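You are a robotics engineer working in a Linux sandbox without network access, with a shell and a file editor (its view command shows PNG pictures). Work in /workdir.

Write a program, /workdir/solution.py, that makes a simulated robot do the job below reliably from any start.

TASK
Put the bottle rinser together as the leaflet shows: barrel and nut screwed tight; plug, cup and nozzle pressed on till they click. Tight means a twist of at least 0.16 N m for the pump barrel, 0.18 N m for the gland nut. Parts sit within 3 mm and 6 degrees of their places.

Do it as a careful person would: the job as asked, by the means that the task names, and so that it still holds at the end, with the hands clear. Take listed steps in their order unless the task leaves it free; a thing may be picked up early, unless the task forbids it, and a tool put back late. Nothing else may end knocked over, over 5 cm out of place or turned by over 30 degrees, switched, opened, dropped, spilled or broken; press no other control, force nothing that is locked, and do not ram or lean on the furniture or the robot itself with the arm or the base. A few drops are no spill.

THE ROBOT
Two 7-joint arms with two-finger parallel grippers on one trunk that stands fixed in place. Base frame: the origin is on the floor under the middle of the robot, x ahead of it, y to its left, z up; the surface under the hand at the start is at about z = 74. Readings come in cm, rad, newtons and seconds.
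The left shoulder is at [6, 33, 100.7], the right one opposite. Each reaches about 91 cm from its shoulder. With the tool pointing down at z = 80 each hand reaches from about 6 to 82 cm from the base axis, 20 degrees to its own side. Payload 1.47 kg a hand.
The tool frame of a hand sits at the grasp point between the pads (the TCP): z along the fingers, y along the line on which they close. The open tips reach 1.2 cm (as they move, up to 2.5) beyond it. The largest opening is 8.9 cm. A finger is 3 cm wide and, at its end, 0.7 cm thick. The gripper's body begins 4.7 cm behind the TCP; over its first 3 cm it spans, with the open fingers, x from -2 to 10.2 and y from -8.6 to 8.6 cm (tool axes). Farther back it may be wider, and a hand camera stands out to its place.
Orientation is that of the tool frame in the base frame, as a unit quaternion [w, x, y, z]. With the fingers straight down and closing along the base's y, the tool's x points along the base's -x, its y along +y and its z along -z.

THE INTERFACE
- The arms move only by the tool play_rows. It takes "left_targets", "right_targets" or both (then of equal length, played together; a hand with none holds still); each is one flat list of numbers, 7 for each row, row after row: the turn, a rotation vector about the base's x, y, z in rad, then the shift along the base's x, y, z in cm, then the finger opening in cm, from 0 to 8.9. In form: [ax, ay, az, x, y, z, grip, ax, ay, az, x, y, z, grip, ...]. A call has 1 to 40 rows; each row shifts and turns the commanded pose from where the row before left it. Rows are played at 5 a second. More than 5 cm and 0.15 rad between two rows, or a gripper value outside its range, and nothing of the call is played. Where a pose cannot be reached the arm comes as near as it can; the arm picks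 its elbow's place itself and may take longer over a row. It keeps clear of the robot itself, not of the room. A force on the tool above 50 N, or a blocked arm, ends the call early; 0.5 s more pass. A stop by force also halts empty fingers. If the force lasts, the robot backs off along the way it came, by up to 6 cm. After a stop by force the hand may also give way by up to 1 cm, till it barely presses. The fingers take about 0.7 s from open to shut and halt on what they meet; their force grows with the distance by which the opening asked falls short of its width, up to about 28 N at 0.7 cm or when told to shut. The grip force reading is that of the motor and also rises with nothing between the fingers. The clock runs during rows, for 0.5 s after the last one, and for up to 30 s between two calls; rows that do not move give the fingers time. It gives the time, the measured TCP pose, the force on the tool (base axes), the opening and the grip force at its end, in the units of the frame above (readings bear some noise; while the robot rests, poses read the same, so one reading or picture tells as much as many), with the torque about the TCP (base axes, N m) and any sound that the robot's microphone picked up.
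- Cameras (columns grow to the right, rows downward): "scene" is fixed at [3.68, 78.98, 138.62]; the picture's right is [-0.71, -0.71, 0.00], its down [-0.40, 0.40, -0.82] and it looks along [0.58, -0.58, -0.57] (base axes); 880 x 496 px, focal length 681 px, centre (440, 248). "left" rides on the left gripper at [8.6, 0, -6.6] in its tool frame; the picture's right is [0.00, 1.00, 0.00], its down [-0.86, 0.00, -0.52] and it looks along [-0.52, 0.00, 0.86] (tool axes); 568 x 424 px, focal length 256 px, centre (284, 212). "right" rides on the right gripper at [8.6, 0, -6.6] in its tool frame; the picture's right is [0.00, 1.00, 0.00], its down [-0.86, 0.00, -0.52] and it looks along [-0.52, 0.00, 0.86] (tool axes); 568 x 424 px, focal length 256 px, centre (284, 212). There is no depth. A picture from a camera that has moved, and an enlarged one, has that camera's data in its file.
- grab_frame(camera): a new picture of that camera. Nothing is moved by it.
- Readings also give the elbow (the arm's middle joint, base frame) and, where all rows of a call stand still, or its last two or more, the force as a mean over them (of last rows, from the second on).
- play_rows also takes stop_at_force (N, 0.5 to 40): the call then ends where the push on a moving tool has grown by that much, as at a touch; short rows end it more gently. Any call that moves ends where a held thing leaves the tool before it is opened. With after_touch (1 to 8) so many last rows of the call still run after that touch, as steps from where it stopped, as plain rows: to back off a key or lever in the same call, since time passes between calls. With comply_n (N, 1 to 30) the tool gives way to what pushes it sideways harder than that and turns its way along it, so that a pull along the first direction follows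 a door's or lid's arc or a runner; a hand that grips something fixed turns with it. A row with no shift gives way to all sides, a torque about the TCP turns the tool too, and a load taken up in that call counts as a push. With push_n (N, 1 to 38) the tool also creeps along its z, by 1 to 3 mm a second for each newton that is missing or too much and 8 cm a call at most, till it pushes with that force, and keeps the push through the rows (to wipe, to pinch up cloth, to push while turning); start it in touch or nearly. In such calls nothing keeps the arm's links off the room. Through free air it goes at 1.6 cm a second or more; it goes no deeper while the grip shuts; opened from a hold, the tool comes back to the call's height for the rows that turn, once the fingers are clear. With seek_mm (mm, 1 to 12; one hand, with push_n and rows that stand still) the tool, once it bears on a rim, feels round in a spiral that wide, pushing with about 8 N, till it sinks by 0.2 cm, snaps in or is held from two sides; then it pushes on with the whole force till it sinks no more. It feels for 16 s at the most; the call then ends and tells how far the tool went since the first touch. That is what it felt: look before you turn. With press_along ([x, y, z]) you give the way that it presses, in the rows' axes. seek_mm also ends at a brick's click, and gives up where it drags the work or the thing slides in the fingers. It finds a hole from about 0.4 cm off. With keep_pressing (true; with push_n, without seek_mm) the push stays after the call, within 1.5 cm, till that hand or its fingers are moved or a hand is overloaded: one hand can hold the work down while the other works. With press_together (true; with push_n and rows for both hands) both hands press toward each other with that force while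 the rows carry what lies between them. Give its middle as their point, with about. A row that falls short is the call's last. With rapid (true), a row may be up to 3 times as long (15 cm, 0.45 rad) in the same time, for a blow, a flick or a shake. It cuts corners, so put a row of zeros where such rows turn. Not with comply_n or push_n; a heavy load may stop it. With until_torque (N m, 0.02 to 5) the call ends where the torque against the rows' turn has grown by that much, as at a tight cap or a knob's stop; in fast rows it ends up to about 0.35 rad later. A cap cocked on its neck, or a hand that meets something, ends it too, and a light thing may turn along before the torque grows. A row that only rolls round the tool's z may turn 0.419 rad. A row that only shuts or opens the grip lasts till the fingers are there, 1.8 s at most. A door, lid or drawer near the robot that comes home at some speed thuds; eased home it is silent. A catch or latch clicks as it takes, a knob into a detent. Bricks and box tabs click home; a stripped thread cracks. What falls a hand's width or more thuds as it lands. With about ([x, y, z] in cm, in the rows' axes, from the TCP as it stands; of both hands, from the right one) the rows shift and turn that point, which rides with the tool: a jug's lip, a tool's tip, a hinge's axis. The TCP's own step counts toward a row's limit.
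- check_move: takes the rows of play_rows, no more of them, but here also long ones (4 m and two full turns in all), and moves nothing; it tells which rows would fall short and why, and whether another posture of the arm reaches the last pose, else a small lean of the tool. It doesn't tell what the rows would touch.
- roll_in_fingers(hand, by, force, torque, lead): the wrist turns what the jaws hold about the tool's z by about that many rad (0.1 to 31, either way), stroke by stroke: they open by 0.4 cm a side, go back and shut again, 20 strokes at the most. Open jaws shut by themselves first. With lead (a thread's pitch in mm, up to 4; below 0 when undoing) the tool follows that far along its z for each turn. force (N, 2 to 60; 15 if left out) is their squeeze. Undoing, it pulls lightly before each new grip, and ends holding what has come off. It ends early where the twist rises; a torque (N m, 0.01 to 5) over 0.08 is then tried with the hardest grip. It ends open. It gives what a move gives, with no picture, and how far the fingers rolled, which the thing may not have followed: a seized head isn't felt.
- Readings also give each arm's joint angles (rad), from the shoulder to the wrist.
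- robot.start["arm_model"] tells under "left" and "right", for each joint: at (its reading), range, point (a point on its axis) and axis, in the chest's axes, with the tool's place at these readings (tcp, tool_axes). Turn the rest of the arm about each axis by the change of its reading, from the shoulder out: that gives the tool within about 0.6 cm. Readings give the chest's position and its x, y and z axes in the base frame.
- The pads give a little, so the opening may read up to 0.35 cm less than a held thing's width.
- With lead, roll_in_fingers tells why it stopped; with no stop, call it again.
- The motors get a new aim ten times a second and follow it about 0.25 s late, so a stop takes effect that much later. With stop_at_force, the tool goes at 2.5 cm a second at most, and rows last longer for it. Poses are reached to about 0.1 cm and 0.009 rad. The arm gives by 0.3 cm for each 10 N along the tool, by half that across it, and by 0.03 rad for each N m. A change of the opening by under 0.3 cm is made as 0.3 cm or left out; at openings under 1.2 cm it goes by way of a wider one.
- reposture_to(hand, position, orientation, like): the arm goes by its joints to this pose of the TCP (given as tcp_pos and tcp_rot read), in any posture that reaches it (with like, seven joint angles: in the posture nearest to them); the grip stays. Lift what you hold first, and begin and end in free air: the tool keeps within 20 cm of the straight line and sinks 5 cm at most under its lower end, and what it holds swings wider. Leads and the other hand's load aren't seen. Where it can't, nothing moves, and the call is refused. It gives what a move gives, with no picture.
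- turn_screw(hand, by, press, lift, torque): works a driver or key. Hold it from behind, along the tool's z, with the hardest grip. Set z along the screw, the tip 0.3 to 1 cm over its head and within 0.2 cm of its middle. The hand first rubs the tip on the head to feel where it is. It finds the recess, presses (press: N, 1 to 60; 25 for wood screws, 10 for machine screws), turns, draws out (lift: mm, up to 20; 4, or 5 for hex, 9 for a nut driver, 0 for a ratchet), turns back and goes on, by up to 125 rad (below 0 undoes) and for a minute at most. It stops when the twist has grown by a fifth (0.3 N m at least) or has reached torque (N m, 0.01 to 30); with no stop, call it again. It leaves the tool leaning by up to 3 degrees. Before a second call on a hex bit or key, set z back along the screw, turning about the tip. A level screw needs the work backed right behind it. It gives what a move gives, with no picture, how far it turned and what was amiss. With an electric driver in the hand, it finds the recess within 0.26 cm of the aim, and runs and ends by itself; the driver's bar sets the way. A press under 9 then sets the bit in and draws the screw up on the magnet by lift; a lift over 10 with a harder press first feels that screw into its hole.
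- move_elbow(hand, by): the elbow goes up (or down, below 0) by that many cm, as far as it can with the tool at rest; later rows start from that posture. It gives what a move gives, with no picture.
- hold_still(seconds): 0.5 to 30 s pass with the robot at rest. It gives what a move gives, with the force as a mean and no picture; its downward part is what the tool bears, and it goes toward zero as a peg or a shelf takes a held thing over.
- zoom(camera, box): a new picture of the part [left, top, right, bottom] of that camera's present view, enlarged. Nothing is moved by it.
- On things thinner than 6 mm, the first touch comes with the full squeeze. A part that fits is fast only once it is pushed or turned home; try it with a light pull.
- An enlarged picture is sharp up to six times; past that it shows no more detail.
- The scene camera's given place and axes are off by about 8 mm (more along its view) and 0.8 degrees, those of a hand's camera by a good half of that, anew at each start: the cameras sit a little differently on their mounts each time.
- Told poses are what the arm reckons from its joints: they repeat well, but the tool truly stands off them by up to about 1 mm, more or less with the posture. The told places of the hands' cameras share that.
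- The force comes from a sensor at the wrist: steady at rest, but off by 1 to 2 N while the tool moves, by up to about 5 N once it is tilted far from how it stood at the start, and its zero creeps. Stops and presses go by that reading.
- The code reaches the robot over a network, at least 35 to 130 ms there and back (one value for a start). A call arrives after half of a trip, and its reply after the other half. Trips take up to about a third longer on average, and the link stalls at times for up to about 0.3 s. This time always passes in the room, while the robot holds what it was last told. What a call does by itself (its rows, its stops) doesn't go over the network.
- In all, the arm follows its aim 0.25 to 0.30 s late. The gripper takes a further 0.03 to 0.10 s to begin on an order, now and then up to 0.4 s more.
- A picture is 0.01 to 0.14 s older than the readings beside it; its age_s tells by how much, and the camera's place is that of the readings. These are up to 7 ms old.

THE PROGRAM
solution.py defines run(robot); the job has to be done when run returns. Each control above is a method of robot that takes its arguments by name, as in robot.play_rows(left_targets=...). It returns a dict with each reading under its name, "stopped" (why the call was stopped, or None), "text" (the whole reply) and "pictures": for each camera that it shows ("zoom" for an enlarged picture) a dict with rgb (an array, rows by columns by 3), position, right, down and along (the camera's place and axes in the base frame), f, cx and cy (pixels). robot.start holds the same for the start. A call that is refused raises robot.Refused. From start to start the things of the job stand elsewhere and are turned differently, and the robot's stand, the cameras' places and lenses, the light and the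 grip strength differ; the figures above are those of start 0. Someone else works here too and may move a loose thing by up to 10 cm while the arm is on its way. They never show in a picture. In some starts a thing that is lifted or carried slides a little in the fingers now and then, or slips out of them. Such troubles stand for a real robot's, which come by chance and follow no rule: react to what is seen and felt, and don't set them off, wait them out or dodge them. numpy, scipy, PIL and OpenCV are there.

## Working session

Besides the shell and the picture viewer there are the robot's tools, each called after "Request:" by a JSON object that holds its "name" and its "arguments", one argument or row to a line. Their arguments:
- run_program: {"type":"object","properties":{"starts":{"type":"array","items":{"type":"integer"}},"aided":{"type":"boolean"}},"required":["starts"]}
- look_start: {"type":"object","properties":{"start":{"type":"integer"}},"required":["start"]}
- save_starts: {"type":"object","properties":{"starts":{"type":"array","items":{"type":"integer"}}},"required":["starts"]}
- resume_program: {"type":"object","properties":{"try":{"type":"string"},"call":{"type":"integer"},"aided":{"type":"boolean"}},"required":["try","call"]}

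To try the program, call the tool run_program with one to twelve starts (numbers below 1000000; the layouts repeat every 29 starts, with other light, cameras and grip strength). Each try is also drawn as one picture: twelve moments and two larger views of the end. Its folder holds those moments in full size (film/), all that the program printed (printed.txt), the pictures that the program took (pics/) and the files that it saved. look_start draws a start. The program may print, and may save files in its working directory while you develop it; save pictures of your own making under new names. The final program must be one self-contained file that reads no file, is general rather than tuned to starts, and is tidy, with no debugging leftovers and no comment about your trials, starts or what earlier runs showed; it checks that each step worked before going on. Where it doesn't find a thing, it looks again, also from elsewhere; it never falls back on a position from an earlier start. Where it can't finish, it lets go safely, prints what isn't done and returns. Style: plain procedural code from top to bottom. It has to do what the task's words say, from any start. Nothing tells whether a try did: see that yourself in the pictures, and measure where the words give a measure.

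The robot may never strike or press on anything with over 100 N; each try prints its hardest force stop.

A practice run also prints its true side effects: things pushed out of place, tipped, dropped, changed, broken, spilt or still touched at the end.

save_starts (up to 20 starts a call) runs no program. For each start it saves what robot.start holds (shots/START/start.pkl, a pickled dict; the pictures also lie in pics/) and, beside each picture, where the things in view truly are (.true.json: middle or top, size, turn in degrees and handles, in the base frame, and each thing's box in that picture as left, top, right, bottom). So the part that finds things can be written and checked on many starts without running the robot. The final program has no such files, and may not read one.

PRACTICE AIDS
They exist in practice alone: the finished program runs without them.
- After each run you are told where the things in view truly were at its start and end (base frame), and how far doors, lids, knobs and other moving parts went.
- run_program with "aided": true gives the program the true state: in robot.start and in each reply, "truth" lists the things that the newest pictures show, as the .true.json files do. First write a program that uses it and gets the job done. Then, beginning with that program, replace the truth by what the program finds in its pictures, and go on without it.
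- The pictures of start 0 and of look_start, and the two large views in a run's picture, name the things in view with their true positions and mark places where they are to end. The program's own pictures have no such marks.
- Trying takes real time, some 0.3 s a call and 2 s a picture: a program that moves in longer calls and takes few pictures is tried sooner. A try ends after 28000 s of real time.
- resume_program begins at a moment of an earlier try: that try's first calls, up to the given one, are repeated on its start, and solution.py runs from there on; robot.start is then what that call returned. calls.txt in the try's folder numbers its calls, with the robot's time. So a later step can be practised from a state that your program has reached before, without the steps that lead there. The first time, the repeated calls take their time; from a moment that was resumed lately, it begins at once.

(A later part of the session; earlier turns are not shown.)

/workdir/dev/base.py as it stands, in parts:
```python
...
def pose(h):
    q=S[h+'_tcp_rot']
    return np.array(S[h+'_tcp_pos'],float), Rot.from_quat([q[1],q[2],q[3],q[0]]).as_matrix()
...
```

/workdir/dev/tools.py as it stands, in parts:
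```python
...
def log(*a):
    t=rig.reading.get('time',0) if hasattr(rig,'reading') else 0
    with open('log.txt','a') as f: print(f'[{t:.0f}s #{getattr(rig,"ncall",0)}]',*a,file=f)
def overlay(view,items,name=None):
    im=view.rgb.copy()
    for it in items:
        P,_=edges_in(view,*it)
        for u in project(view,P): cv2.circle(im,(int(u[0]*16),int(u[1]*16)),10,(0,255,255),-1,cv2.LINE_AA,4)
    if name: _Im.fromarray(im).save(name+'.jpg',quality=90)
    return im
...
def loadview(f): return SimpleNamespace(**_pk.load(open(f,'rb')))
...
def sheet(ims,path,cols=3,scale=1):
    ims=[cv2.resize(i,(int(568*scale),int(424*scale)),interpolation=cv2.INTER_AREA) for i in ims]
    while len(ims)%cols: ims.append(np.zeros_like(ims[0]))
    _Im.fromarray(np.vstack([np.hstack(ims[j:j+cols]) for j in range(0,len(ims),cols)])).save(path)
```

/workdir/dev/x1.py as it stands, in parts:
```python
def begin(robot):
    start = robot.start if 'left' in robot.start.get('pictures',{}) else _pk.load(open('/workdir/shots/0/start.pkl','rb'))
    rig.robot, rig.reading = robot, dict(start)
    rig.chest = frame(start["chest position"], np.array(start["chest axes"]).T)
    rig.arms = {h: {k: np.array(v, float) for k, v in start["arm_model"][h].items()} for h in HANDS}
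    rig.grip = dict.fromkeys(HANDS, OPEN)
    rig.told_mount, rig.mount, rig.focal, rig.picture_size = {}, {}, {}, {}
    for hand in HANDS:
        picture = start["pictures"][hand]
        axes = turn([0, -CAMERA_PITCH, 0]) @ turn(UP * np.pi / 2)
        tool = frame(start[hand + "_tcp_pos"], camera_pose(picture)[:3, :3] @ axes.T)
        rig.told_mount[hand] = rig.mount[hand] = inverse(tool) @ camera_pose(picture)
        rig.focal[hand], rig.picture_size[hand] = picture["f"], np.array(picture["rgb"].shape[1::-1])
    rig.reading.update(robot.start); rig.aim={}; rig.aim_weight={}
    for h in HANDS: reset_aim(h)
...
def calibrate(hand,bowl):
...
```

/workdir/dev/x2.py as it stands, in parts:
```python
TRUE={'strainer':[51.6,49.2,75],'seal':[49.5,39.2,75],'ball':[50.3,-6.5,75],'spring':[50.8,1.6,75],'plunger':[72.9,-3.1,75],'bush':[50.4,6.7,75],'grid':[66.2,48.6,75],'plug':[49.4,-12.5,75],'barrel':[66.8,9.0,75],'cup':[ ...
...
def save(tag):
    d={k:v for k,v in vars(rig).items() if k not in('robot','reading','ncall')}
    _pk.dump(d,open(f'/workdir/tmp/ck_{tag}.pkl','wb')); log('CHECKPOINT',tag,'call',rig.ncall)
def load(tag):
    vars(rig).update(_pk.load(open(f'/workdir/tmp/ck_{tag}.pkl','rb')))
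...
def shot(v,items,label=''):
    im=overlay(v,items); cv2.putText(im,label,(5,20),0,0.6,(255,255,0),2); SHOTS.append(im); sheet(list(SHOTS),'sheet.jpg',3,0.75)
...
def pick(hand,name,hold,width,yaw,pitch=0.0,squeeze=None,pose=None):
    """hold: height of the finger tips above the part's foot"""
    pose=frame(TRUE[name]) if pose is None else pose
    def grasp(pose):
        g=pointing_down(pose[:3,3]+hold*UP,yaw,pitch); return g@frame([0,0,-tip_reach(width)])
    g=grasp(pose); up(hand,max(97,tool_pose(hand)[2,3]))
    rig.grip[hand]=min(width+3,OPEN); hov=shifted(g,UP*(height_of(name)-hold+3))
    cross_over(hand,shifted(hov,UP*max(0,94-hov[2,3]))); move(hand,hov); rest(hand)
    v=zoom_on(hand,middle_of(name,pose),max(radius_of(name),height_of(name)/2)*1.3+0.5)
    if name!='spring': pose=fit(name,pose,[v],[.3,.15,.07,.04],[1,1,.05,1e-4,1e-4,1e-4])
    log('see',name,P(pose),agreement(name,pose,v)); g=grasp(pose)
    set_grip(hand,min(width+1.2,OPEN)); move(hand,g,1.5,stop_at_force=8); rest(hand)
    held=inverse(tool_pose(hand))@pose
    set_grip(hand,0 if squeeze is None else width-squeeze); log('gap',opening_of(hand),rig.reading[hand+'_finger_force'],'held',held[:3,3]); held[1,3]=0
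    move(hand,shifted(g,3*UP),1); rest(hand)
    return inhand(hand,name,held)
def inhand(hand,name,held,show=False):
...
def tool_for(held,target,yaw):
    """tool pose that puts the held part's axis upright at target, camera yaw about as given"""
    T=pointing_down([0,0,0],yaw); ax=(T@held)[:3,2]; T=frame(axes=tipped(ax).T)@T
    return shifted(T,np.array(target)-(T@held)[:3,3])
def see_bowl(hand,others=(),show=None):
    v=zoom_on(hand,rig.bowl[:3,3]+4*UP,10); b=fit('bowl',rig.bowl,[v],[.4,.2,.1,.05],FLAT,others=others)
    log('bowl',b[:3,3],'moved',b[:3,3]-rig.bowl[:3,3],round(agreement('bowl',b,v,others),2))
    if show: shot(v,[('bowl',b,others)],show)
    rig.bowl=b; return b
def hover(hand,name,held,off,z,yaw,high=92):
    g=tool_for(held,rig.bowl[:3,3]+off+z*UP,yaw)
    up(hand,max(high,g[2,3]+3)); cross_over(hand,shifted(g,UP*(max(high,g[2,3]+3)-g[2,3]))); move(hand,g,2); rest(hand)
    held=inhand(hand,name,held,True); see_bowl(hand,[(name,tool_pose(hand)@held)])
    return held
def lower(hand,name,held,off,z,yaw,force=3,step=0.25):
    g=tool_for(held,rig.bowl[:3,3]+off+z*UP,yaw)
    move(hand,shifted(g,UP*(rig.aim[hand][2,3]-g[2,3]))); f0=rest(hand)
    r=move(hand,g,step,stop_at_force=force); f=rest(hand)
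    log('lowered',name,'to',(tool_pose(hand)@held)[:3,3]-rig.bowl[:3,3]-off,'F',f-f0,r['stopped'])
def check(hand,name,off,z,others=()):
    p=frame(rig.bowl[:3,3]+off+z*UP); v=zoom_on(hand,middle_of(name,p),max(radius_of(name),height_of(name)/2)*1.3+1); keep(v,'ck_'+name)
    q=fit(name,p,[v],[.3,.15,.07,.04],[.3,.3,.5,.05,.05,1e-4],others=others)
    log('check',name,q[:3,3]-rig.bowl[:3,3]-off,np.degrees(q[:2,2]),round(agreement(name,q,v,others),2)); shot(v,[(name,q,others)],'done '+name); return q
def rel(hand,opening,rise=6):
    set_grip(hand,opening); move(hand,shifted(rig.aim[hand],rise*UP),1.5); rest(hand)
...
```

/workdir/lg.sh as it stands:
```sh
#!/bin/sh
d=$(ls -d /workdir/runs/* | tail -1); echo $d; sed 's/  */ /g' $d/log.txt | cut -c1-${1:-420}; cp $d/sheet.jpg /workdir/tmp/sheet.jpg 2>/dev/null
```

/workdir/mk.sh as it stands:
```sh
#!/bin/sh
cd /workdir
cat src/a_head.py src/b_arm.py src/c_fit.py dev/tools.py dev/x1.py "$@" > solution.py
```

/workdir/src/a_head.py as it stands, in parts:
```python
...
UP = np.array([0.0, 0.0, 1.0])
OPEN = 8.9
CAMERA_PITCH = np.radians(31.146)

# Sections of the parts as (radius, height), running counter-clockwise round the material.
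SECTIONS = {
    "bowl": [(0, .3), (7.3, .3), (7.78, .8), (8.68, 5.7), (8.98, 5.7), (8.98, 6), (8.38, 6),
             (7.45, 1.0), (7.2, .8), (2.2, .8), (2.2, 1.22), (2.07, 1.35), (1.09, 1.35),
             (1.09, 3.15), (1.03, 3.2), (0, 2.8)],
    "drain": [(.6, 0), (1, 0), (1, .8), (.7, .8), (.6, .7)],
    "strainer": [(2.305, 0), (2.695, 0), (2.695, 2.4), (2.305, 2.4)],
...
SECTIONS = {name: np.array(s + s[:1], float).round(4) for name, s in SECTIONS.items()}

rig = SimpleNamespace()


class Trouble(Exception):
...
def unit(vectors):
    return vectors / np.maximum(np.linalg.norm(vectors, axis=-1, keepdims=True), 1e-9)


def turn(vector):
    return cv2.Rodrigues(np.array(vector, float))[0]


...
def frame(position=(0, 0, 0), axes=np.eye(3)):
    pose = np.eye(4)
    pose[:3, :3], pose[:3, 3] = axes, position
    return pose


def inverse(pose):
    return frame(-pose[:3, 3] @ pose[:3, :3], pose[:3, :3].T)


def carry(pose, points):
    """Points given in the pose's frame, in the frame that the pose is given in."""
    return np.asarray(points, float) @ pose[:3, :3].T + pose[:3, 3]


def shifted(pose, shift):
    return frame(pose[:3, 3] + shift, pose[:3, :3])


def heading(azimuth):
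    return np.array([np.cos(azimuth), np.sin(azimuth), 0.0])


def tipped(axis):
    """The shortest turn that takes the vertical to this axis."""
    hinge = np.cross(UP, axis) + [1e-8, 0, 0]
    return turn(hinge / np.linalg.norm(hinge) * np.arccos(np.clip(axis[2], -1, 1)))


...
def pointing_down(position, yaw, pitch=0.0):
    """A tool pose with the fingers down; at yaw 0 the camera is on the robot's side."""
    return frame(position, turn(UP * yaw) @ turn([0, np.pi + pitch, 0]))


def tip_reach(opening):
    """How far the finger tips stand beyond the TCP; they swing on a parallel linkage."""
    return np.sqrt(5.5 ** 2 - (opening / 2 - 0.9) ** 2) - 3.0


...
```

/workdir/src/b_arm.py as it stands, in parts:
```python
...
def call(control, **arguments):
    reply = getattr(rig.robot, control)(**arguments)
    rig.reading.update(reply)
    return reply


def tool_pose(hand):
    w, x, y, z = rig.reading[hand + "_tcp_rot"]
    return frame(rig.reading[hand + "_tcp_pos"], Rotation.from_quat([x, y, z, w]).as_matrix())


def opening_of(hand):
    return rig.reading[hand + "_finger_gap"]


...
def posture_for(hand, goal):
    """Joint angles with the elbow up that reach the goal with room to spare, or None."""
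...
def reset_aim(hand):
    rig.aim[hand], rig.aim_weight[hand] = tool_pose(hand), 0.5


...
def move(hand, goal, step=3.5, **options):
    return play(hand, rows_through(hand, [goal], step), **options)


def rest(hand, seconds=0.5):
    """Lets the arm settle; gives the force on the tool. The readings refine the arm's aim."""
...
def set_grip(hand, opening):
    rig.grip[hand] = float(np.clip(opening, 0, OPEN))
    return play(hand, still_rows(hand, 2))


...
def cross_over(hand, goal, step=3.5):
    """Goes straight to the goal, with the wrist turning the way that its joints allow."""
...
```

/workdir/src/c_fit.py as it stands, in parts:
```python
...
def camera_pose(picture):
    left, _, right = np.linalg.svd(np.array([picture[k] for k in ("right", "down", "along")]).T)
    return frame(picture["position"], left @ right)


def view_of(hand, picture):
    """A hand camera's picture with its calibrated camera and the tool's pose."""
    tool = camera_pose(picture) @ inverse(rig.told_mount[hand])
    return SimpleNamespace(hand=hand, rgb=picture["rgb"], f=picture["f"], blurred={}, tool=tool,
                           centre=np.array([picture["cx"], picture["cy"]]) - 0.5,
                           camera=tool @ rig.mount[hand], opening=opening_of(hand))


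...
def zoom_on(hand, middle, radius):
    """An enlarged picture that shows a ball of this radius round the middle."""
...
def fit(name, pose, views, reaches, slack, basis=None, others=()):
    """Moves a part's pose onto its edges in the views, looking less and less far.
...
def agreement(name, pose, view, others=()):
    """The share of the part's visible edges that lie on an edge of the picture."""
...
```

Request:
{"name": "resume_program", "arguments": {
  "try": "010_start0",
  "call": 212
}}

```text
start 0: the program ran to its end; ended at 344 s after 60 calls; force stops 0; side effects: none; picture: runs/012_start0/film.png
truly, at the start (base frame, cm): rinser bowl middle [59.6, 23.6, 77.0], turned -3.0 degrees; strainer ring middle [51.6, 49.2, 76.2], turned -166.0 degrees; seal ring middle [49.5, 39.2, 75.2], turned 151.0 degrees; valve ball middle [50.3, -6.5, 75.7], turned 16.0 degrees; spring middle [50.8, 1.6, 77.2], turned 90.0 degrees; plunger middle [72.9, -3.1, 79.7], turned 92.0 degrees; guide bush middle [50.4, 6.7, 76.1], turned 131.0 degrees; drip grid middle [66.2, 48.6, 76.2], turned 96.0 degrees; drain plug middle [49.4, -12.5, 76.2], turned 104.0 degrees; pump barrel middle [66.8, 9.0, 78.7], turned -173.0 degrees; gland nut middle [65.2, -18.5, 74.8], turned -101.0 degrees; bottle cup middle [75.4, -15.1, 76.8], turned -84.0 degrees; spray nozzle middle [59.9, -20.1, 75.3], turned -49.0 degrees; pump board middle [62.9, -3.6, 75.2], turned -88.0 degrees; muslin middle [35.0, -48.3, 75.9], its own corners [[25.5, -52.3, 74.1], [29.8, -45.0, 74.1], [40.3, -45.8, 74.1], [34.4, -55.4, 74.2]], 23% lying open
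truly, at the end (base frame, cm): rinser bowl middle [36.9, 3.0, 77.0], turned -27.0 degrees; strainer ring middle [37.0, 2.9, 76.0], turned 165.0 degrees; seal ring middle [49.7, 39.1, 75.2], turned 162.0 degrees; valve ball middle [50.3, -6.5, 75.7], turned 16.0 degrees; spring middle [50.8, 1.6, 77.2], turned 90.0 degrees; guide bush middle [50.4, 6.7, 76.1], turned 131.0 degrees; drip grid middle [66.2, 48.6, 76.2], turned 96.0 degrees; drain plug middle [40.5, -1.0, 76.0], turned 106.0 degrees; gland nut middle [65.2, -18.5, 74.8], turned -101.0 degrees; spray nozzle middle [59.9, -20.1, 75.3], turned -49.0 degrees; grid board middle [61.8, 48.1, 74.8], turned -84.0 degrees; muslin middle [35.0, -48.3, 75.9], its own corners [[25.5, -52.3, 74.1], [29.8, -45.0, 74.1], [40.3, -45.8, 74.1], [34.4, -55.4, 74.2]], 23% lying open; blue glass cloth middle [52.6, -50.7, 76.0], its own corners [[52.3, -51.0, 74.1], [57.0, -39.0, 75.8], [57.8, -43.5, 77.1], [42.7, -56.3, 74.1]], 22% lying open
```

```bash
cd /workdir && ./lg.sh 200
```

```text
/workdir/runs/012_start0
[272s #5] 0.05 3.35 3.4 0.9 [ 0.59 -0.31 0.71] 75.104876034469
[286s #15] 0.05 3.0 3.0 1.0 [ 1.02 -0.51 1.2 ] 75.07282522686535
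[298s #25] 0.05 2.6 2.68 2.2 [ 0.31 -0.09 1.68] 75.064564739239
[311s #35] 0.15 3.0 3.04 0.8 [ 0.68 -0.44 1.02] 75.20282522686534
[324s #45] 0.15 2.6 2.64 2.3 [0.65 0.17 1.06] 75.154564739239
[336s #55] 0.0 3.2 3.2 1.0 [ 0.47 -0.25 0.63] 75.06472732120565
```

View /workdir/tmp/sheet.jpg

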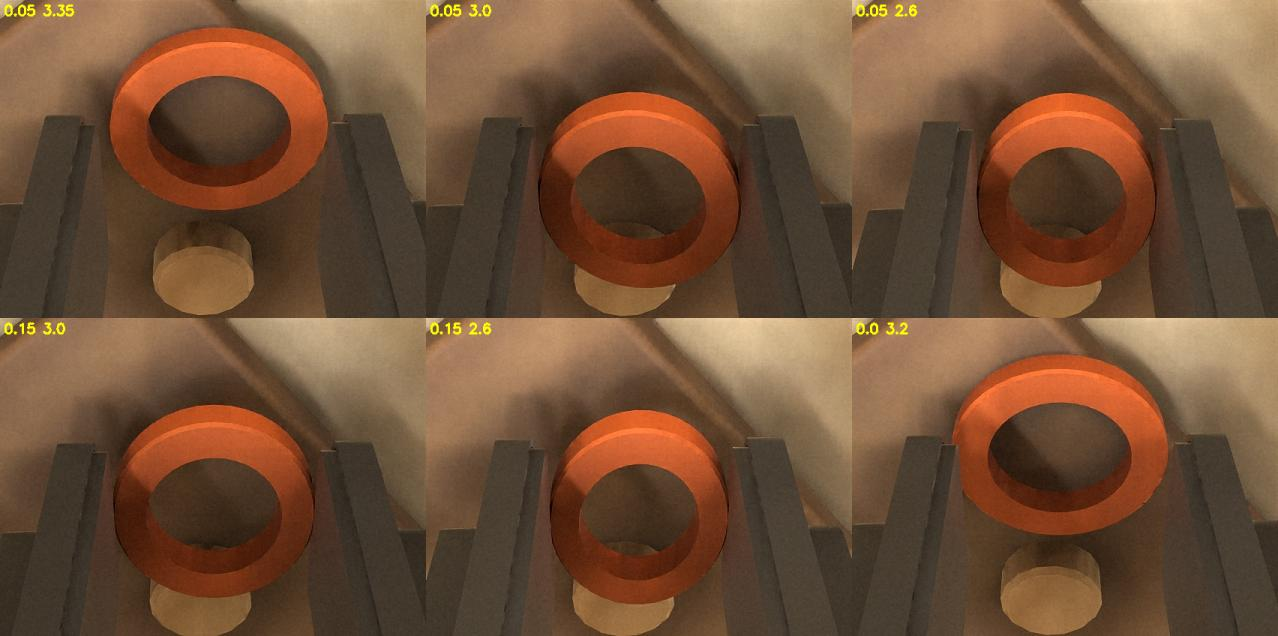

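```bash
cd /workdir && python - <<'EOF'
s=open('src/a_head.py').read()
s=s.replace('''def inverse(pose):
    return frame(-pose[:3, 3] @ pose[:3, :3], pose[:3, :3].T)


''','').replace("rig = SimpleNamespace()\n","rig = SimpleNamespace()\ninverse = np.linalg.inv\n")
open('src/a_head.py','w').write(s)
s=open('dev/x2.py').read()
s=s.replace("held[1,3]=0\n","held[1,3]=0\n    if name=='seal': held=np.diag([1,opening_of(hand)/3.6,1,1])@held\n")
open('dev/x2.py','w').write(s)
EOF
cat > dev/e9.py <<'EOF'
def run(robot):
    begin(robot); load('b')
    h='left'; TRUE['seal']=[49.6,39.25,75]
    held=pick(h,'seal',0.03,3.6,1.0,squeeze=0.9)
    held=hover(h,'seal',held,Z,4.0,0.5); lower(h,'seal',held,Z,3.0,0.5,force=2.5,step=0.15)
    shot(zoom_on(h,rig.bowl[:3,3]+3*UP,3),[],'touch')
    set_grip(h,4.2); shot(zoom_on(h,rig.bowl[:3,3]+3*UP,3),[],'open')
    rel(h,4.6); see_bowl(h); check(h,'seal',Z,1.35,[('strainer',frame(rig.bowl[:3,3]+0.8*UP)),('bowl',rig.bowl)])
    save('c')
    held=pick(h,'barrel',3.2,3.42,0.6)
    held=hover(h,'barrel',held,Z,4.0,-0.4,high=94); lower(h,'barrel',held,Z,1.8,-0.4)
    rig.held=held; save('d')
    for k in range(3):
        r=call('roll_in_fingers',hand=h,by=6.28,lead=3,torque=0.22); reset_aim(h); log((tool_pose(h)@held)[:3,3]-rig.bowl[:3,3])
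        see_bowl(h); check(h,'barrel',Z,(tool_pose(h)@held)[2,3]-rig.bowl[2,3])
EOF
./mk.sh dev/x2.py dev/e9.py
```

```text
(no output)
```

Request:
{"name": "resume_program", "arguments": {
  "try": "010_start0",
  "call": 212
}}

```text
start 0: the program ran to its end; ended at 346 s after 61 calls; force stops 0; side effects: none; picture: runs/013_start0/film.png
truly, at the start (base frame, cm): rinser bowl middle [59.6, 23.6, 77.0], turned -3.0 degrees; strainer ring middle [51.6, 49.2, 76.2], turned -166.0 degrees; seal ring middle [49.5, 39.2, 75.2], turned 151.0 degrees; valve ball middle [50.3, -6.5, 75.7], turned 16.0 degrees; spring middle [50.8, 1.6, 77.2], turned 90.0 degrees; plunger middle [72.9, -3.1, 79.7], turned 92.0 degrees; guide bush middle [50.4, 6.7, 76.1], turned 131.0 degrees; drip grid middle [66.2, 48.6, 76.2], turned 96.0 degrees; drain plug middle [49.4, -12.5, 76.2], turned 104.0 degrees; pump barrel middle [66.8, 9.0, 78.7], turned -173.0 degrees; gland nut middle [65.2, -18.5, 74.8], turned -101.0 degrees; bottle cup middle [75.4, -15.1, 76.8], turned -84.0 degrees; spray nozzle middle [59.9, -20.1, 75.3], turned -49.0 degrees; pump board middle [62.9, -3.6, 75.2], turned -88.0 degrees; muslin middle [35.0, -48.3, 75.9], its own corners [[25.5, -52.3, 74.1], [29.8, -45.0, 74.1], [40.3, -45.8, 74.1], [34.4, -55.4, 74.2]], 23% lying open
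truly, at the end (base frame, cm): rinser bowl middle [36.9, 3.0, 77.0], turned -27.0 degrees; strainer ring middle [37.0, 2.8, 76.1], turned 166.0 degrees; seal ring middle [37.1, 2.8, 76.9], turned 119.0 degrees; valve ball middle [50.3, -6.5, 75.7], turned 16.0 degrees; spring middle [50.8, 1.6, 77.2], turned 90.0 degrees; plunger middle [72.9, -3.1, 79.7], turned 92.0 degrees; guide bush middle [50.4, 6.7, 76.1], turned 131.0 degrees; drip grid middle [66.2, 48.6, 76.2], turned 96.0 degrees; pump barrel middle [39.7, -0.3, 79.5], turned 164.0 degrees; gland nut middle [65.2, -18.5, 74.8], turned -101.0 degrees; bottle cup middle [75.4, -15.1, 76.8], turned -84.0 degrees; spray nozzle middle [59.9, -20.1, 75.3], turned -49.0 degrees; muslin middle [35.0, -48.3, 75.9], its own corners [[25.5, -52.3, 74.1], [29.8, -45.0, 74.1], [40.3, -45.8, 74.1], [34.4, -55.4, 74.2]], 23% lying open; pump board middle [62.9, -3.6, 75.2], turned -88.0 degrees; blue glass cloth middle [52.6, -50.7, 76.0], its own corners [[52.3, -51.0, 74.1], [57.0, -39.0, 75.8], [57.8, -43.5, 77.1], [42.7, -56.3, 74.1]], 22% lying open
```

```bash
cd /workdir && ./lg.sh 500
```

```text
/workdir/runs/013_start0
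[272s #5] see seal [49.56 39.234 75.013] tilt [-0. -0.] 0.7560273333815409
[275s #7] play_rows {'stop_at_force': 8} left p[49.61 39.2 77.41] F[0.5, -0.3, 0.3] M[0.04, 0.08, 0.01] gap 4.76 0.2 
[277s #9] gap 2.76 2.0 held [-0.028 0.06 2.417]
[280s #12] inhand seal [0.041 0.027 2.46 ] [-0.38 0.053] was [-0.028 0. 2.417] 0.69
[287s #17] inhand seal [0.001 0.031 2.505] [-0.143 0.092] was [0.041 0.027 2.46 ] 0.8
[287s #18] bowl [37.019 3.017 74.039] moved [ 0.01 0.019 -0.037] 0.59
[291s #21] play_rows {'stop_at_force': 2.5} left p[37.08 2.9 79.73] F[0.5, 0.3, 0.8] M[-0.03, 0.12, 0.0] gap 2.72 1.9 stopped in row 7 (left hand): the force on the tool changed by as much as was asked; the commanded pose now lies on the row's line, as far along as the tool got
[292s #22] lowered seal to [ 0.048 -0.08 3.186] F [-0.17 0.07 0.55] stopped in row 7 (left hand): the force on the tool changed by as much as was asked; the commanded pose now lies on the row's line, as far along as the tool got
[297s #29] bowl [37.026 3.009 74.065] moved [ 0.007 -0.008 0.026] 0.62
[297s #30] check seal [ 0.049 -0.027 1.365] [0.147 0.01 ] 0.31
[297s #30] CHECKPOINT c call 30
[304s #35] see barrel [66.951 9.113 75.004] tilt [-0. 0.] 0.8246371337300114
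[309s #37] play_rows {'stop_at_force': 8} left p[67.02 9.11 80.6 ] F[0.3, -0.4, -0.1] M[0.06, 0.05, 0.0] gap 4.6 0.1 
[312s #39] gap 3.4 27.9 held [0.046 0.008 5.626]
[314s #42] inhand barrel [0.094 0.025 5.598] [-0.466 0.097] was [0.046 0. 5.626] 0.73
[321s #47] inhand barrel [0.102 0.025 5.596] [-0.508 0.136] was [0.094 0.025 5.598] 0.78
[321s #48] bowl [37.005 2.995 74.048] moved [-0.022 -0.014 -0.016] 0.61
[324s #51] play_rows {'stop_at_force': 3} left p[37.08 2.95 83.54] F[0.4, 0.2, 0.4] M[-0.02, 0.06, 0.0] gap 3.4 27.6 stopped in row 3 (left hand): the force on the tool changed by as much as was asked; the commanded pose now lies on the row's line, as far along as the tool got
[325s #52] lowered barrel to [0.015 0.015 3.875] F [0.39 0.25 0.03] stopped in row 3 (left hand): the force on the tool changed by as much as was asked; the commanded pose now lies on the row's line, as far along as the tool got
[325s #52] CHECKPOINT d call 52
[341s #53] roll_in_fingers {'hand': 'left', 'by': 6.28, 'lead': 3, 'torque': 0.22} left p[37.14 3.03 83.21] F[0.36, -0.32, 0.01] M[0.02, 0.08, 0.01] gap 0.0 21.7 fingers rolled: 0.0 | strokes: 0 | stopped: the grip shut on nothing
[341s #53] [ 0.298 -0.033 3.567]
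[341s #54] bowl [36.963 3.023 74.011] moved [-0.042 0.029 -0.037] 0.51
[341s #55] check barrel [-0.128 -0.105 3.654] [0.403 0.436] 0.24
[344s #56] roll_in_fingers {'hand': 'left', 'by': 6.28, 'lead': 3, 'torque': 0.22} left p[37.14 3.03 83.21] F[0.35, -0.32, -0.01] M[0.05, 0.06, 0.0] gap 0.0 21.8 fingers rolled: 0.0 | strokes: 0 | stopped: the jaws are shut, and hold nothing
[344s #56] [ 0.34 -0.061 3.605]
[344s #57] bowl [36.964 3.025 74.013] moved [0.001 0.001 0.002] 0.51
[344s #58] check barrel [-0.12 -0.099 3.666] [0.317 0.242] 0.23
[346s #59] roll_in_fingers {'hand': 'left', 'by': 6.28, 'lead': 3, 'torque': 0.22} left p[37.14 3.03 83.21] F[0.39, -0.31, -0.04] M[0.04, 0.06, 0.01] gap 0.0 21.9 fingers rolled: 0.0 | strokes: 0 | stopped: the jaws are shut, and hold nothing
[346s #59] [ 0.339 -0.062 3.603]
[346s #60] bowl [36.964 3.027 74.009] moved [ 0.001 0.003 -0.003] 0.51
[346s #61] check barrel [-0.066 -0.133 3.589] [0.306 0.503] 0.21
```

View /workdir/tmp/sheet.jpg

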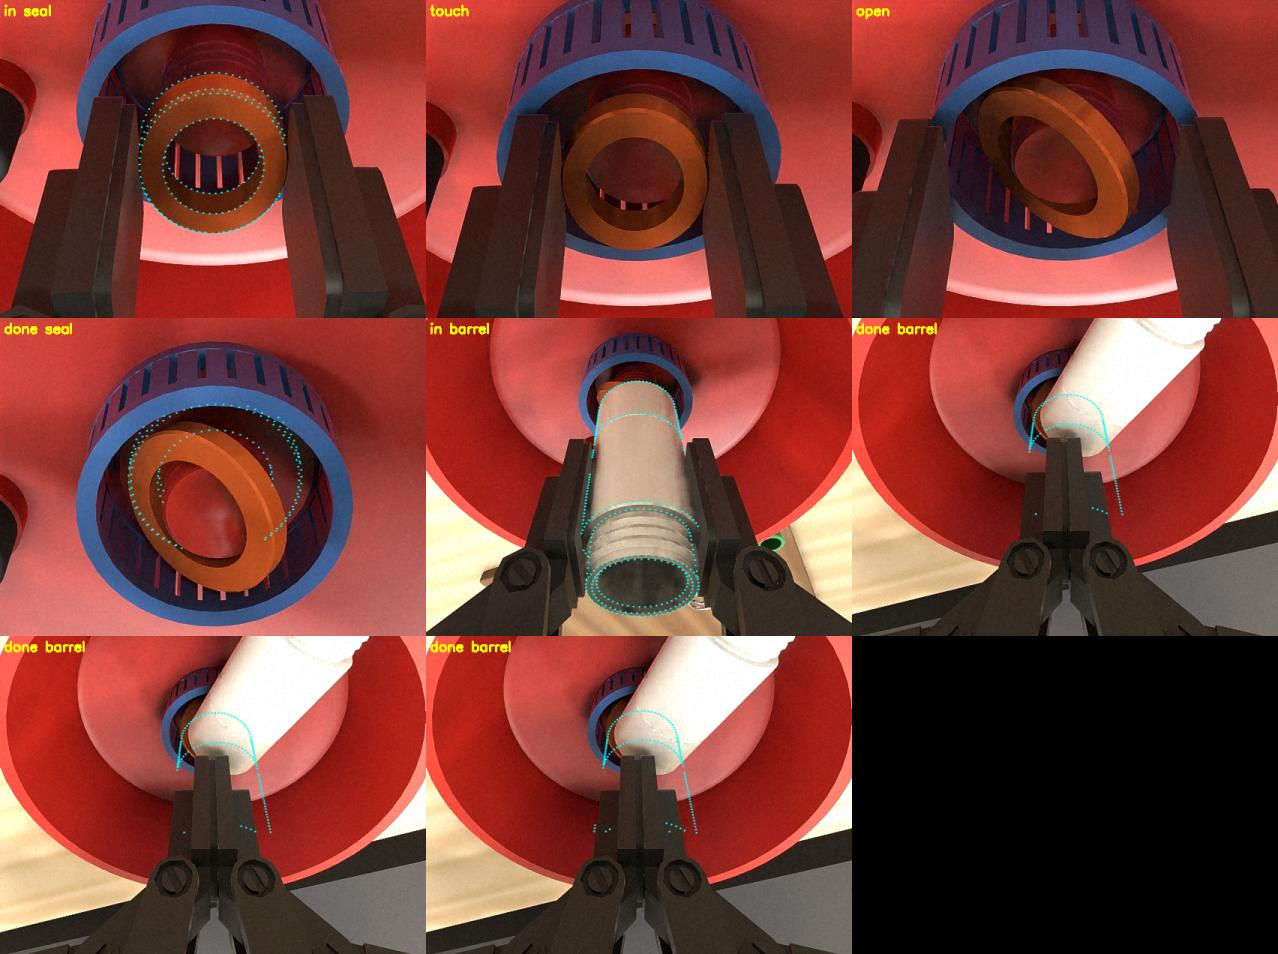

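```bash
cd /workdir && cat >> dev/x2.py <<'EOF'
def align(hand,goal,point,within=0.03):
    """goes to goal till the point (tool frame) is within the tolerance sideways"""
    for k in range(8):
        move(hand,goal,1.0); rest(hand)
        off=(carry(tool_pose(hand),point)-carry(goal,point))[:2]
        if np.linalg.norm(off)<within: break
        move(hand,shifted(goal,[*(-off*2),0.3+0.1*k]))
    log('aligned',k,off)
def seal_pose(h):
    oth=[('strainer',frame(rig.bowl[:3,3]+0.8*UP)),('bowl',rig.bowl)]
    v=zoom_on(h,rig.bowl[:3,3]+2.5*UP,3.2); c=[]
    c.append(frame(rig.bowl[:3,3]+1.35*UP))
    for a in np.arange(8)*np.pi/4:
        ax=np.cos(0.7)*UP-np.sin(0.7)*heading(a); c.append(frame(rig.bowl[:3,3]+2.7*UP-0.2*heading(a),tipped(ax)))
    c=[fit('seal',p,[v],[.4,.2,.1,.05],[.3,.3,.3,.2,.2,1e-4],others=oth) for p in c]
    s=[agreement('seal',p,v,oth) for p in c]; p=c[int(np.argmax(s))]
    log('seal',np.round(s,2),p[:3,3]-rig.bowl[:3,3],p[:3,2]); shot(v,[('seal',p,oth)],'seal'); return p
EOF
cat > dev/e10.py <<'EOF'
def run(robot):
    begin(robot); load('c')
    h='left'; p=seal_pose(h)
    high=-unit(p[:3,2]*[1,1,0]); az=np.arctan2(high[1],high[0]); log('high side',az)
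    yaw=az if posture_for(h,pointing_down([37,3,80],az)) is not None else az+np.pi
    g=pointing_down(rig.bowl[:3,3]+UP*(3.33+tip_reach(0))-2.0*high,yaw)
    rig.grip[h]=0; cross_over(h,shifted(g,3*UP)); move(h,g,0.5,stop_at_force=3); shot(zoom_on(h,rig.bowl[:3,3]+2.5*UP,4),[])
    for k in range(3):
        move(h,shifted(g,high*(k+1)*0.9),0.3,stop_at_force=3); shot(zoom_on(h,rig.bowl[:3,3]+2.5*UP,4),[])
    rel(h,4); see_bowl(h); seal_pose(h)
EOF
./mk.sh dev/x2.py dev/e10.py
```

```text
(no output)
```

Request:
{"name": "resume_program", "arguments": {
  "try": "013_start0",
  "call": 242
}}

```text
start 0: the program ran to its end; ended at 311 s after 15 calls; force stops 0; side effects: none; picture: runs/014_start0/film.png
truly, at the start (base frame, cm): rinser bowl middle [59.6, 23.6, 77.0], turned -3.0 degrees; strainer ring middle [51.6, 49.2, 76.2], turned -166.0 degrees; seal ring middle [49.5, 39.2, 75.2], turned 151.0 degrees; valve ball middle [50.3, -6.5, 75.7], turned 16.0 degrees; spring middle [50.8, 1.6, 77.2], turned 90.0 degrees; plunger middle [72.9, -3.1, 79.7], turned 92.0 degrees; guide bush middle [50.4, 6.7, 76.1], turned 131.0 degrees; drip grid middle [66.2, 48.6, 76.2], turned 96.0 degrees; drain plug middle [49.4, -12.5, 76.2], turned 104.0 degrees; pump barrel middle [66.8, 9.0, 78.7], turned -173.0 degrees; gland nut middle [65.2, -18.5, 74.8], turned -101.0 degrees; bottle cup middle [75.4, -15.1, 76.8], turned -84.0 degrees; spray nozzle middle [59.9, -20.1, 75.3], turned -49.0 degrees; pump board middle [62.9, -3.6, 75.2], turned -88.0 degrees; muslin middle [35.0, -48.3, 75.9], its own corners [[25.5, -52.3, 74.1], [29.8, -45.0, 74.1], [40.3, -45.8, 74.1], [34.4, -55.4, 74.2]], 23% lying open
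truly, at the end (base frame, cm): rinser bowl middle [36.9, 3.0, 77.0], turned -27.0 degrees; strainer ring middle [37.0, 2.9, 76.0], turned 166.0 degrees; seal ring middle [36.8, 3.0, 75.6], turned 129.0 degrees; valve ball middle [50.3, -6.5, 75.7], turned 16.0 degrees; spring middle [50.8, 1.6, 77.2], turned 90.0 degrees; plunger middle [72.9, -3.1, 79.7], turned 92.0 degrees; guide bush middle [50.4, 6.7, 76.1], turned 131.0 degrees; drip grid middle [66.2, 48.6, 76.2], turned 96.0 degrees; drain plug middle [40.5, -1.0, 76.0], turned 106.0 degrees; pump barrel middle [66.8, 9.0, 78.7], turned -173.0 degrees; gland nut middle [65.2, -18.5, 74.8], turned -101.0 degrees; bottle cup middle [75.4, -15.1, 76.8], turned -84.0 degrees; spray nozzle middle [59.9, -20.1, 75.3], turned -49.0 degrees; muslin middle [35.0, -48.3, 75.9], its own corners [[25.5, -52.3, 74.1], [29.8, -45.0, 74.1], [40.3, -45.8, 74.1], [34.4, -55.4, 74.2]], 23% lying open; pump board middle [62.9, -3.6, 75.2], turned -88.0 degrees; blue glass cloth middle [52.6, -50.7, 76.0], its own corners [[52.3, -51.0, 74.1], [57.0, -39.0, 75.8], [57.8, -43.5, 77.1], [42.7, -56.3, 74.1]], 22% lying open
```

```bash
cd /workdir && ./lg.sh 200
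```

```text
/workdir/runs/014_start0
[297s #1] seal [0.31 0.34 0.31 0.35 0.82 0.21 0.19 0.31 0.35] [ 0.101 -0.076 2.699] [ 0.363 -0.487 0.794]
[297s #1] high side 2.2122479880775945
[303s #3] play_rows {'stop_at_force': 3} left p[38.15 1.39 79.86] F[0.5, 0.0, 0.4] M[0.0, 0.08, 0.01] gap 0.0 22.5 
[304s #5] play_rows {'stop_at_force': 3} left p[37.62 2.08 79.86] F[0.6, 0.1, 0.7] M[-0.02, 0.09, 0.0] gap 0.0 22.4 
[305s #7] play_rows {'stop_at_force': 3} left p[37.09 2.8 79.85] F[0.5, -0.3, 0.5] M[0.06, 0.08, -0.01] gap 0.0 22.8 
[307s #9] play_rows {'stop_at_force': 3} left p[36.54 3.55 79.85] F[0.0, -0.4, 0.5] M[0.06, 0.0, 0.0] gap 0.0 22.7 
[311s #14] bowl [36.965 3.064 74.032] moved [-0.061 0.055 -0.033] 0.66
[311s #15] seal [0.83 0.27 0.35 0.42 0.35 0.34 0.26 0.28 0.21] [-0.097 0.059 1.395] [ 0.002 -0.003 1. ]
```

View /workdir/tmp/sheet.jpg

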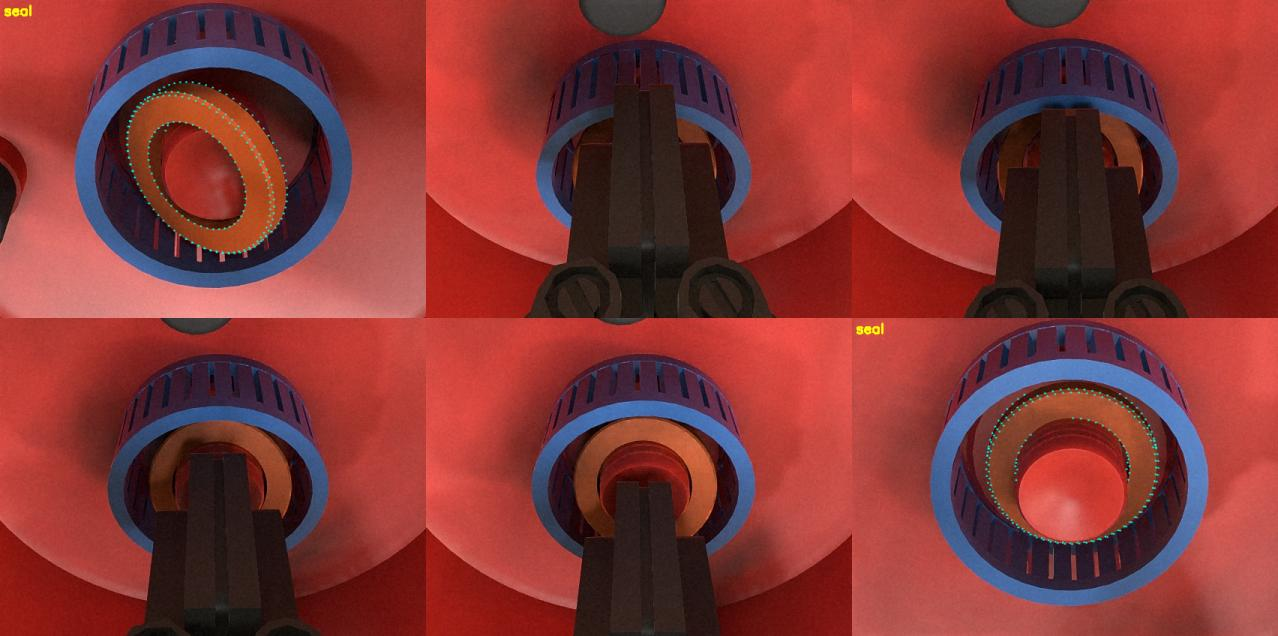

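```bash
cd /workdir && cat > dev/e9.py <<'EOF'
def run(robot):
    begin(robot); load('b')
    h='left'; TRUE['seal']=[49.6,39.25,75]
    held=pick(h,'seal',0.03,3.6,1.0,squeeze=0.8)
    held=hover(h,'seal',held,Z,4.0,0.5)
    align(h,tool_for(held,rig.bowl[:3,3]+3.35*UP,0.5),held[:3,3])
    shot(zoom_on(h,rig.bowl[:3,3]+3*UP,3),[],'touch')
    rel(h,5.5); see_bowl(h); p=seal_pose(h)
    if p[2,2]<0.95: return
    save('c')
    held=pick(h,'barrel',3.2,3.42,0.6)
    held=hover(h,'barrel',held,Z,4.0,-0.4,high=94); lower(h,'barrel',held,Z,1.8,-0.4)
    rig.held=held; save('d')
    for k in range(3):
        r=call('roll_in_fingers',hand=h,by=6.28,lead=3,torque=0.22); reset_aim(h); log((tool_pose(h)@held)[:3,3]-rig.bowl[:3,3])
        see_bowl(h); check(h,'barrel',Z,(tool_pose(h)@held)[2,3]-rig.bowl[2,3])
EOF
./mk.sh dev/x2.py dev/e9.py
```

```text
(no output)
```

Request:
{"name": "resume_program", "arguments": {
  "try": "010_start0",
  "call": 212
}}

```text
start 0: the program ran to its end; ended at 296 s after 29 calls; force stops 0; side effects: none; picture: runs/015_start0/film.png
truly, at the start (base frame, cm): rinser bowl middle [59.6, 23.6, 77.0], turned -3.0 degrees; strainer ring middle [51.6, 49.2, 76.2], turned -166.0 degrees; seal ring middle [49.5, 39.2, 75.2], turned 151.0 degrees; valve ball middle [50.3, -6.5, 75.7], turned 16.0 degrees; spring middle [50.8, 1.6, 77.2], turned 90.0 degrees; plunger middle [72.9, -3.1, 79.7], turned 92.0 degrees; guide bush middle [50.4, 6.7, 76.1], turned 131.0 degrees; drip grid middle [66.2, 48.6, 76.2], turned 96.0 degrees; drain plug middle [49.4, -12.5, 76.2], turned 104.0 degrees; pump barrel middle [66.8, 9.0, 78.7], turned -173.0 degrees; gland nut middle [65.2, -18.5, 74.8], turned -101.0 degrees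; bottle cup middle [75.4, -15.1, 76.8], turned -84.0 degrees; spray nozzle middle [59.9, -20.1, 75.3], turned -49.0 degrees; pump board middle [62.9, -3.6, 75.2], turned -88.0 degrees; muslin middle [35.0, -48.3, 75.9], its own corners [[25.5, -52.3, 74.1], [29.8, -45.0, 74.1], [40.3, -45.8, 74.1], [34.4, -55.4, 74.2]], 23% lying open
truly, at the end (base frame, cm): rinser bowl middle [36.9, 3.0, 77.0], turned -27.0 degrees; strainer ring middle [37.0, 2.9, 76.0], turned 165.0 degrees; seal ring middle [37.1, 2.8, 76.9], turned 128.0 degrees; valve ball middle [50.3, -6.5, 75.7], turned 16.0 degrees; spring middle [50.8, 1.6, 77.2], turned 90.0 degrees; plunger middle [72.9, -3.1, 79.7], turned 92.0 degrees; guide bush middle [50.4, 6.7, 76.1], turned 131.0 degrees; drip grid middle [66.2, 48.6, 76.2], turned 96.0 degrees; drain plug middle [40.5, -1.0, 76.0], turned 106.0 degrees; pump barrel middle [66.8, 9.0, 78.7], turned -173.0 degrees; gland nut middle [65.2, -18.5, 74.8], turned -101.0 degrees; bottle cup middle [75.4, -15.1, 76.8], turned -84.0 degrees; spray nozzle middle [59.9, -20.1, 75.3], turned -49.0 degrees; muslin middle [35.0, -48.3, 75.9], its own corners [[25.5, -52.3, 74.1], [29.8, -45.0, 74.1], [40.3, -45.8, 74.1], [34.4, -55.4, 74.2]], 23% lying open; pump board middle [62.9, -3.6, 75.2], turned -88.0 degrees; blue glass cloth middle [52.6, -50.7, 76.0], its own corners [[52.3, -51.0, 74.1], [57.0, -39.0, 75.8], [57.8, -43.5, 77.1], [42.7, -56.3, 74.1]], 22% lying open
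```

```bash
cd /workdir && ./lg.sh 400 | tail -22
```

```text
/workdir/runs/015_start0
[272s #5] see seal [49.56 39.234 75.013] tilt [-0. -0.] 0.7560273333815409
[275s #7] play_rows {'stop_at_force': 8} left p[49.59 39.19 77.41] F[0.5, -0.4, 0.2] M[0.06, 0.07, -0.01] gap 4.76 0.2 
[277s #9] gap 2.84 1.8 held [-0.042 0.057 2.427]
[280s #12] inhand seal [0.012 0.03 2.472] [-0.316 0.014] was [-0.042 0. 2.427] 0.71
[287s #17] inhand seal [0.031 0.025 2.481] [-0.514 0.182] was [0.012 0.03 2.472] 0.78
[287s #18] bowl [37.006 2.993 74.044] moved [-0.003 -0.006 -0.032] 0.59
[292s #23] aligned 1 [ 0.015 -0.008]
[296s #28] bowl [37.027 3.005 74.041] moved [ 0.02 0.012 -0.003] 0.62
[296s #29] seal [0.31 0.32 0.33 0.28 0.83 0.37 0.23 0.3 0.35] [ 0.074 -0.047 2.673] [ 0.445 -0.318 0.837]
```

View /workdir/tmp/sheet.jpg

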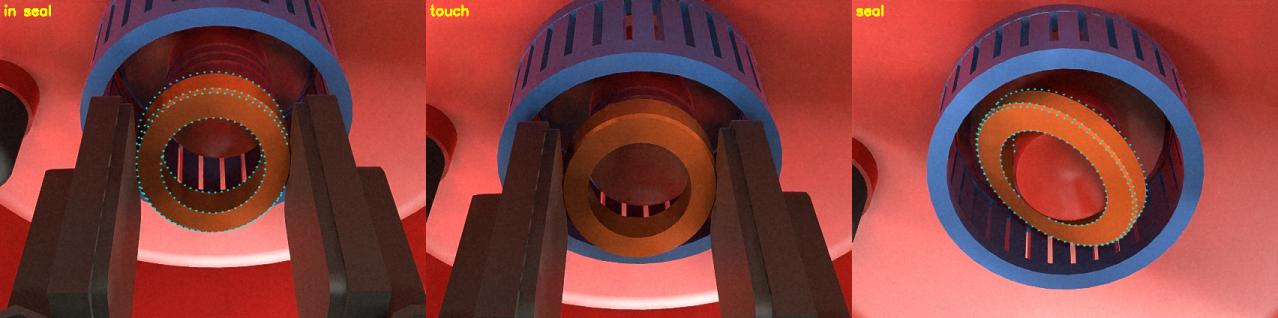

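```bash
cd /workdir && cat > dev/lib.py <<'EOF'
import sys,glob,json,pickle
for f in ('src/a_head.py','src/b_arm.py','src/c_fit.py','dev/tools.py'): exec(compile(open('/workdir/'+f).read(),f,'exec'))
EOF
cat > tmp/t1.py <<'EOF'
exec(open('/workdir/dev/lib.py').read())
FLAT=[1,1,1,1e-4,1e-4,1e-4]
SECTIONS['boss']=np.array([(0,1.35),(1.09,1.35),(1.09,3.15),(1.03,3.2),(0,2.8),(0,1.35)])
ims=[]
for f,b in (('runs/010_start0/ck_seal.pkl',[36.997,3.101,74.036]),('runs/010_start0/ck_strainer.pkl',[36.962,2.966,74.038])):
    v=loadview(f); b=frame(b); oth=[('strainer',shifted(b,0.8*UP))]
    for sl in ([1,1,1e-4,1e-4,1e-4,1e-4],):
        q=fit('boss',b,[v],[.1,.05,.03],sl,others=oth); print(q[:3,3]-b[:3,3],agreement('boss',q,v,oth))
    ims.append(overlay(v,[('boss',b,oth)]))
v=loadview('runs/015_start0/in_seal.pkl'); b=frame([37.006,2.993,74.044]); ims.append(overlay(v,[('boss',b)]))
print(v.camera[:3,3]-b[:3,3])
ims.append(v.rgb)
sheet(ims,'tmp/m.png',2,1.1)
EOF
python tmp/t1.py
```

```text
[ 0.008  0.002 -0.   ] 0.6891348649988864
[0.002 0.    0.   ] 0.6659097508817596
[-7.324 -4.44  12.892]
```

View /workdir/tmp/m.png

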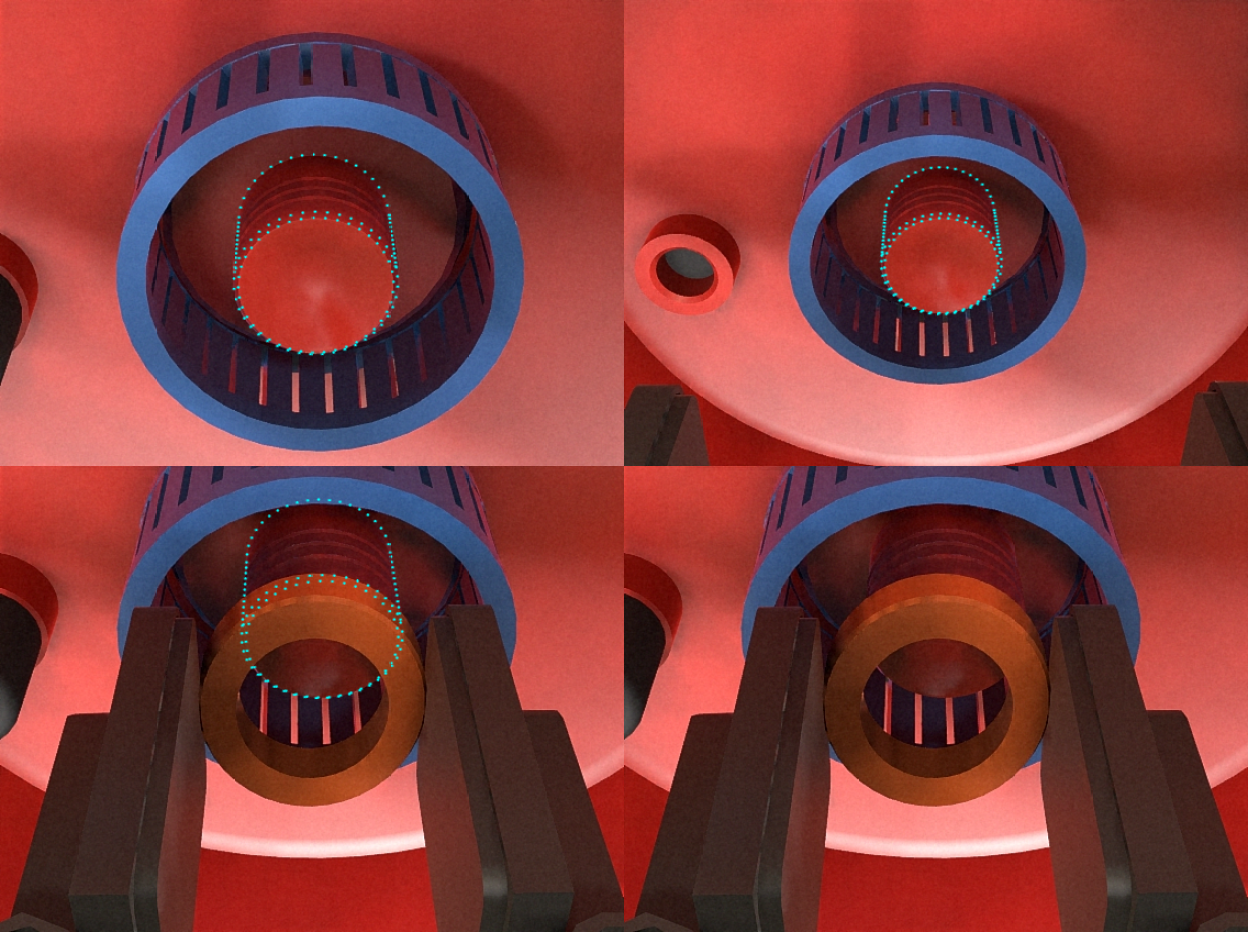

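```bash
cd /workdir && python - <<'EOF'
s=open('src/c_fit.py').read()
s=s.replace("    tool = camera_pose(picture) @ inverse(rig.told_mount[hand])\n","    tool = frame(rig.reading[hand + \"_tcp_pos\"], camera_pose(picture)[:3, :3] @ CAMERA_AXES.T)\n")
open('src/c_fit.py','w').write(s)
s=open('src/a_head.py').read()
s=s.replace("CAMERA_PITCH = np.radians(31.146)\n","CAMERA_AXES = Rotation.from_euler(\"zy\", [90, -31.146], degrees=True).as_matrix()\n")
open('src/a_head.py','w').write(s)
s=open('dev/x1.py').read()
s=s.replace("axes = turn([0, -CAMERA_PITCH, 0]) @ turn(UP * np.pi / 2)","axes = CAMERA_AXES")
open('dev/x1.py','w').write(s)
EOF
python - <<'EOF'
exec(open('/workdir/dev/lib.py').read())
print(CAMERA_AXES, turn([0, -np.radians(31.146), 0]) @ turn(UP * np.pi / 2))
EOF
python - <<'EOF'
s=open('/workdir/dev/e9.py').read()
s=s.replace("    h='left'; TRUE","    rig.bowl=calibrate('left',rig.bowl)\n    h='left'; TRUE").replace("load('b')","load('b'); rig.mount['left']=rig.told_mount['left']; log(list(call('zoom',camera='left',box=[0,0,100,100]).keys()))")
open('/workdir/dev/e9.py','w').write(s)
EOF
./mk.sh dev/x2.py dev/e9.py
```

```text
[[ 0.    -0.856 -0.517]
 [ 1.     0.    -0.   ]
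 [ 0.    -0.517  0.856]] [[ 0.    -0.856 -0.517]
 [ 1.     0.     0.   ]
 [ 0.    -0.517  0.856]]
```

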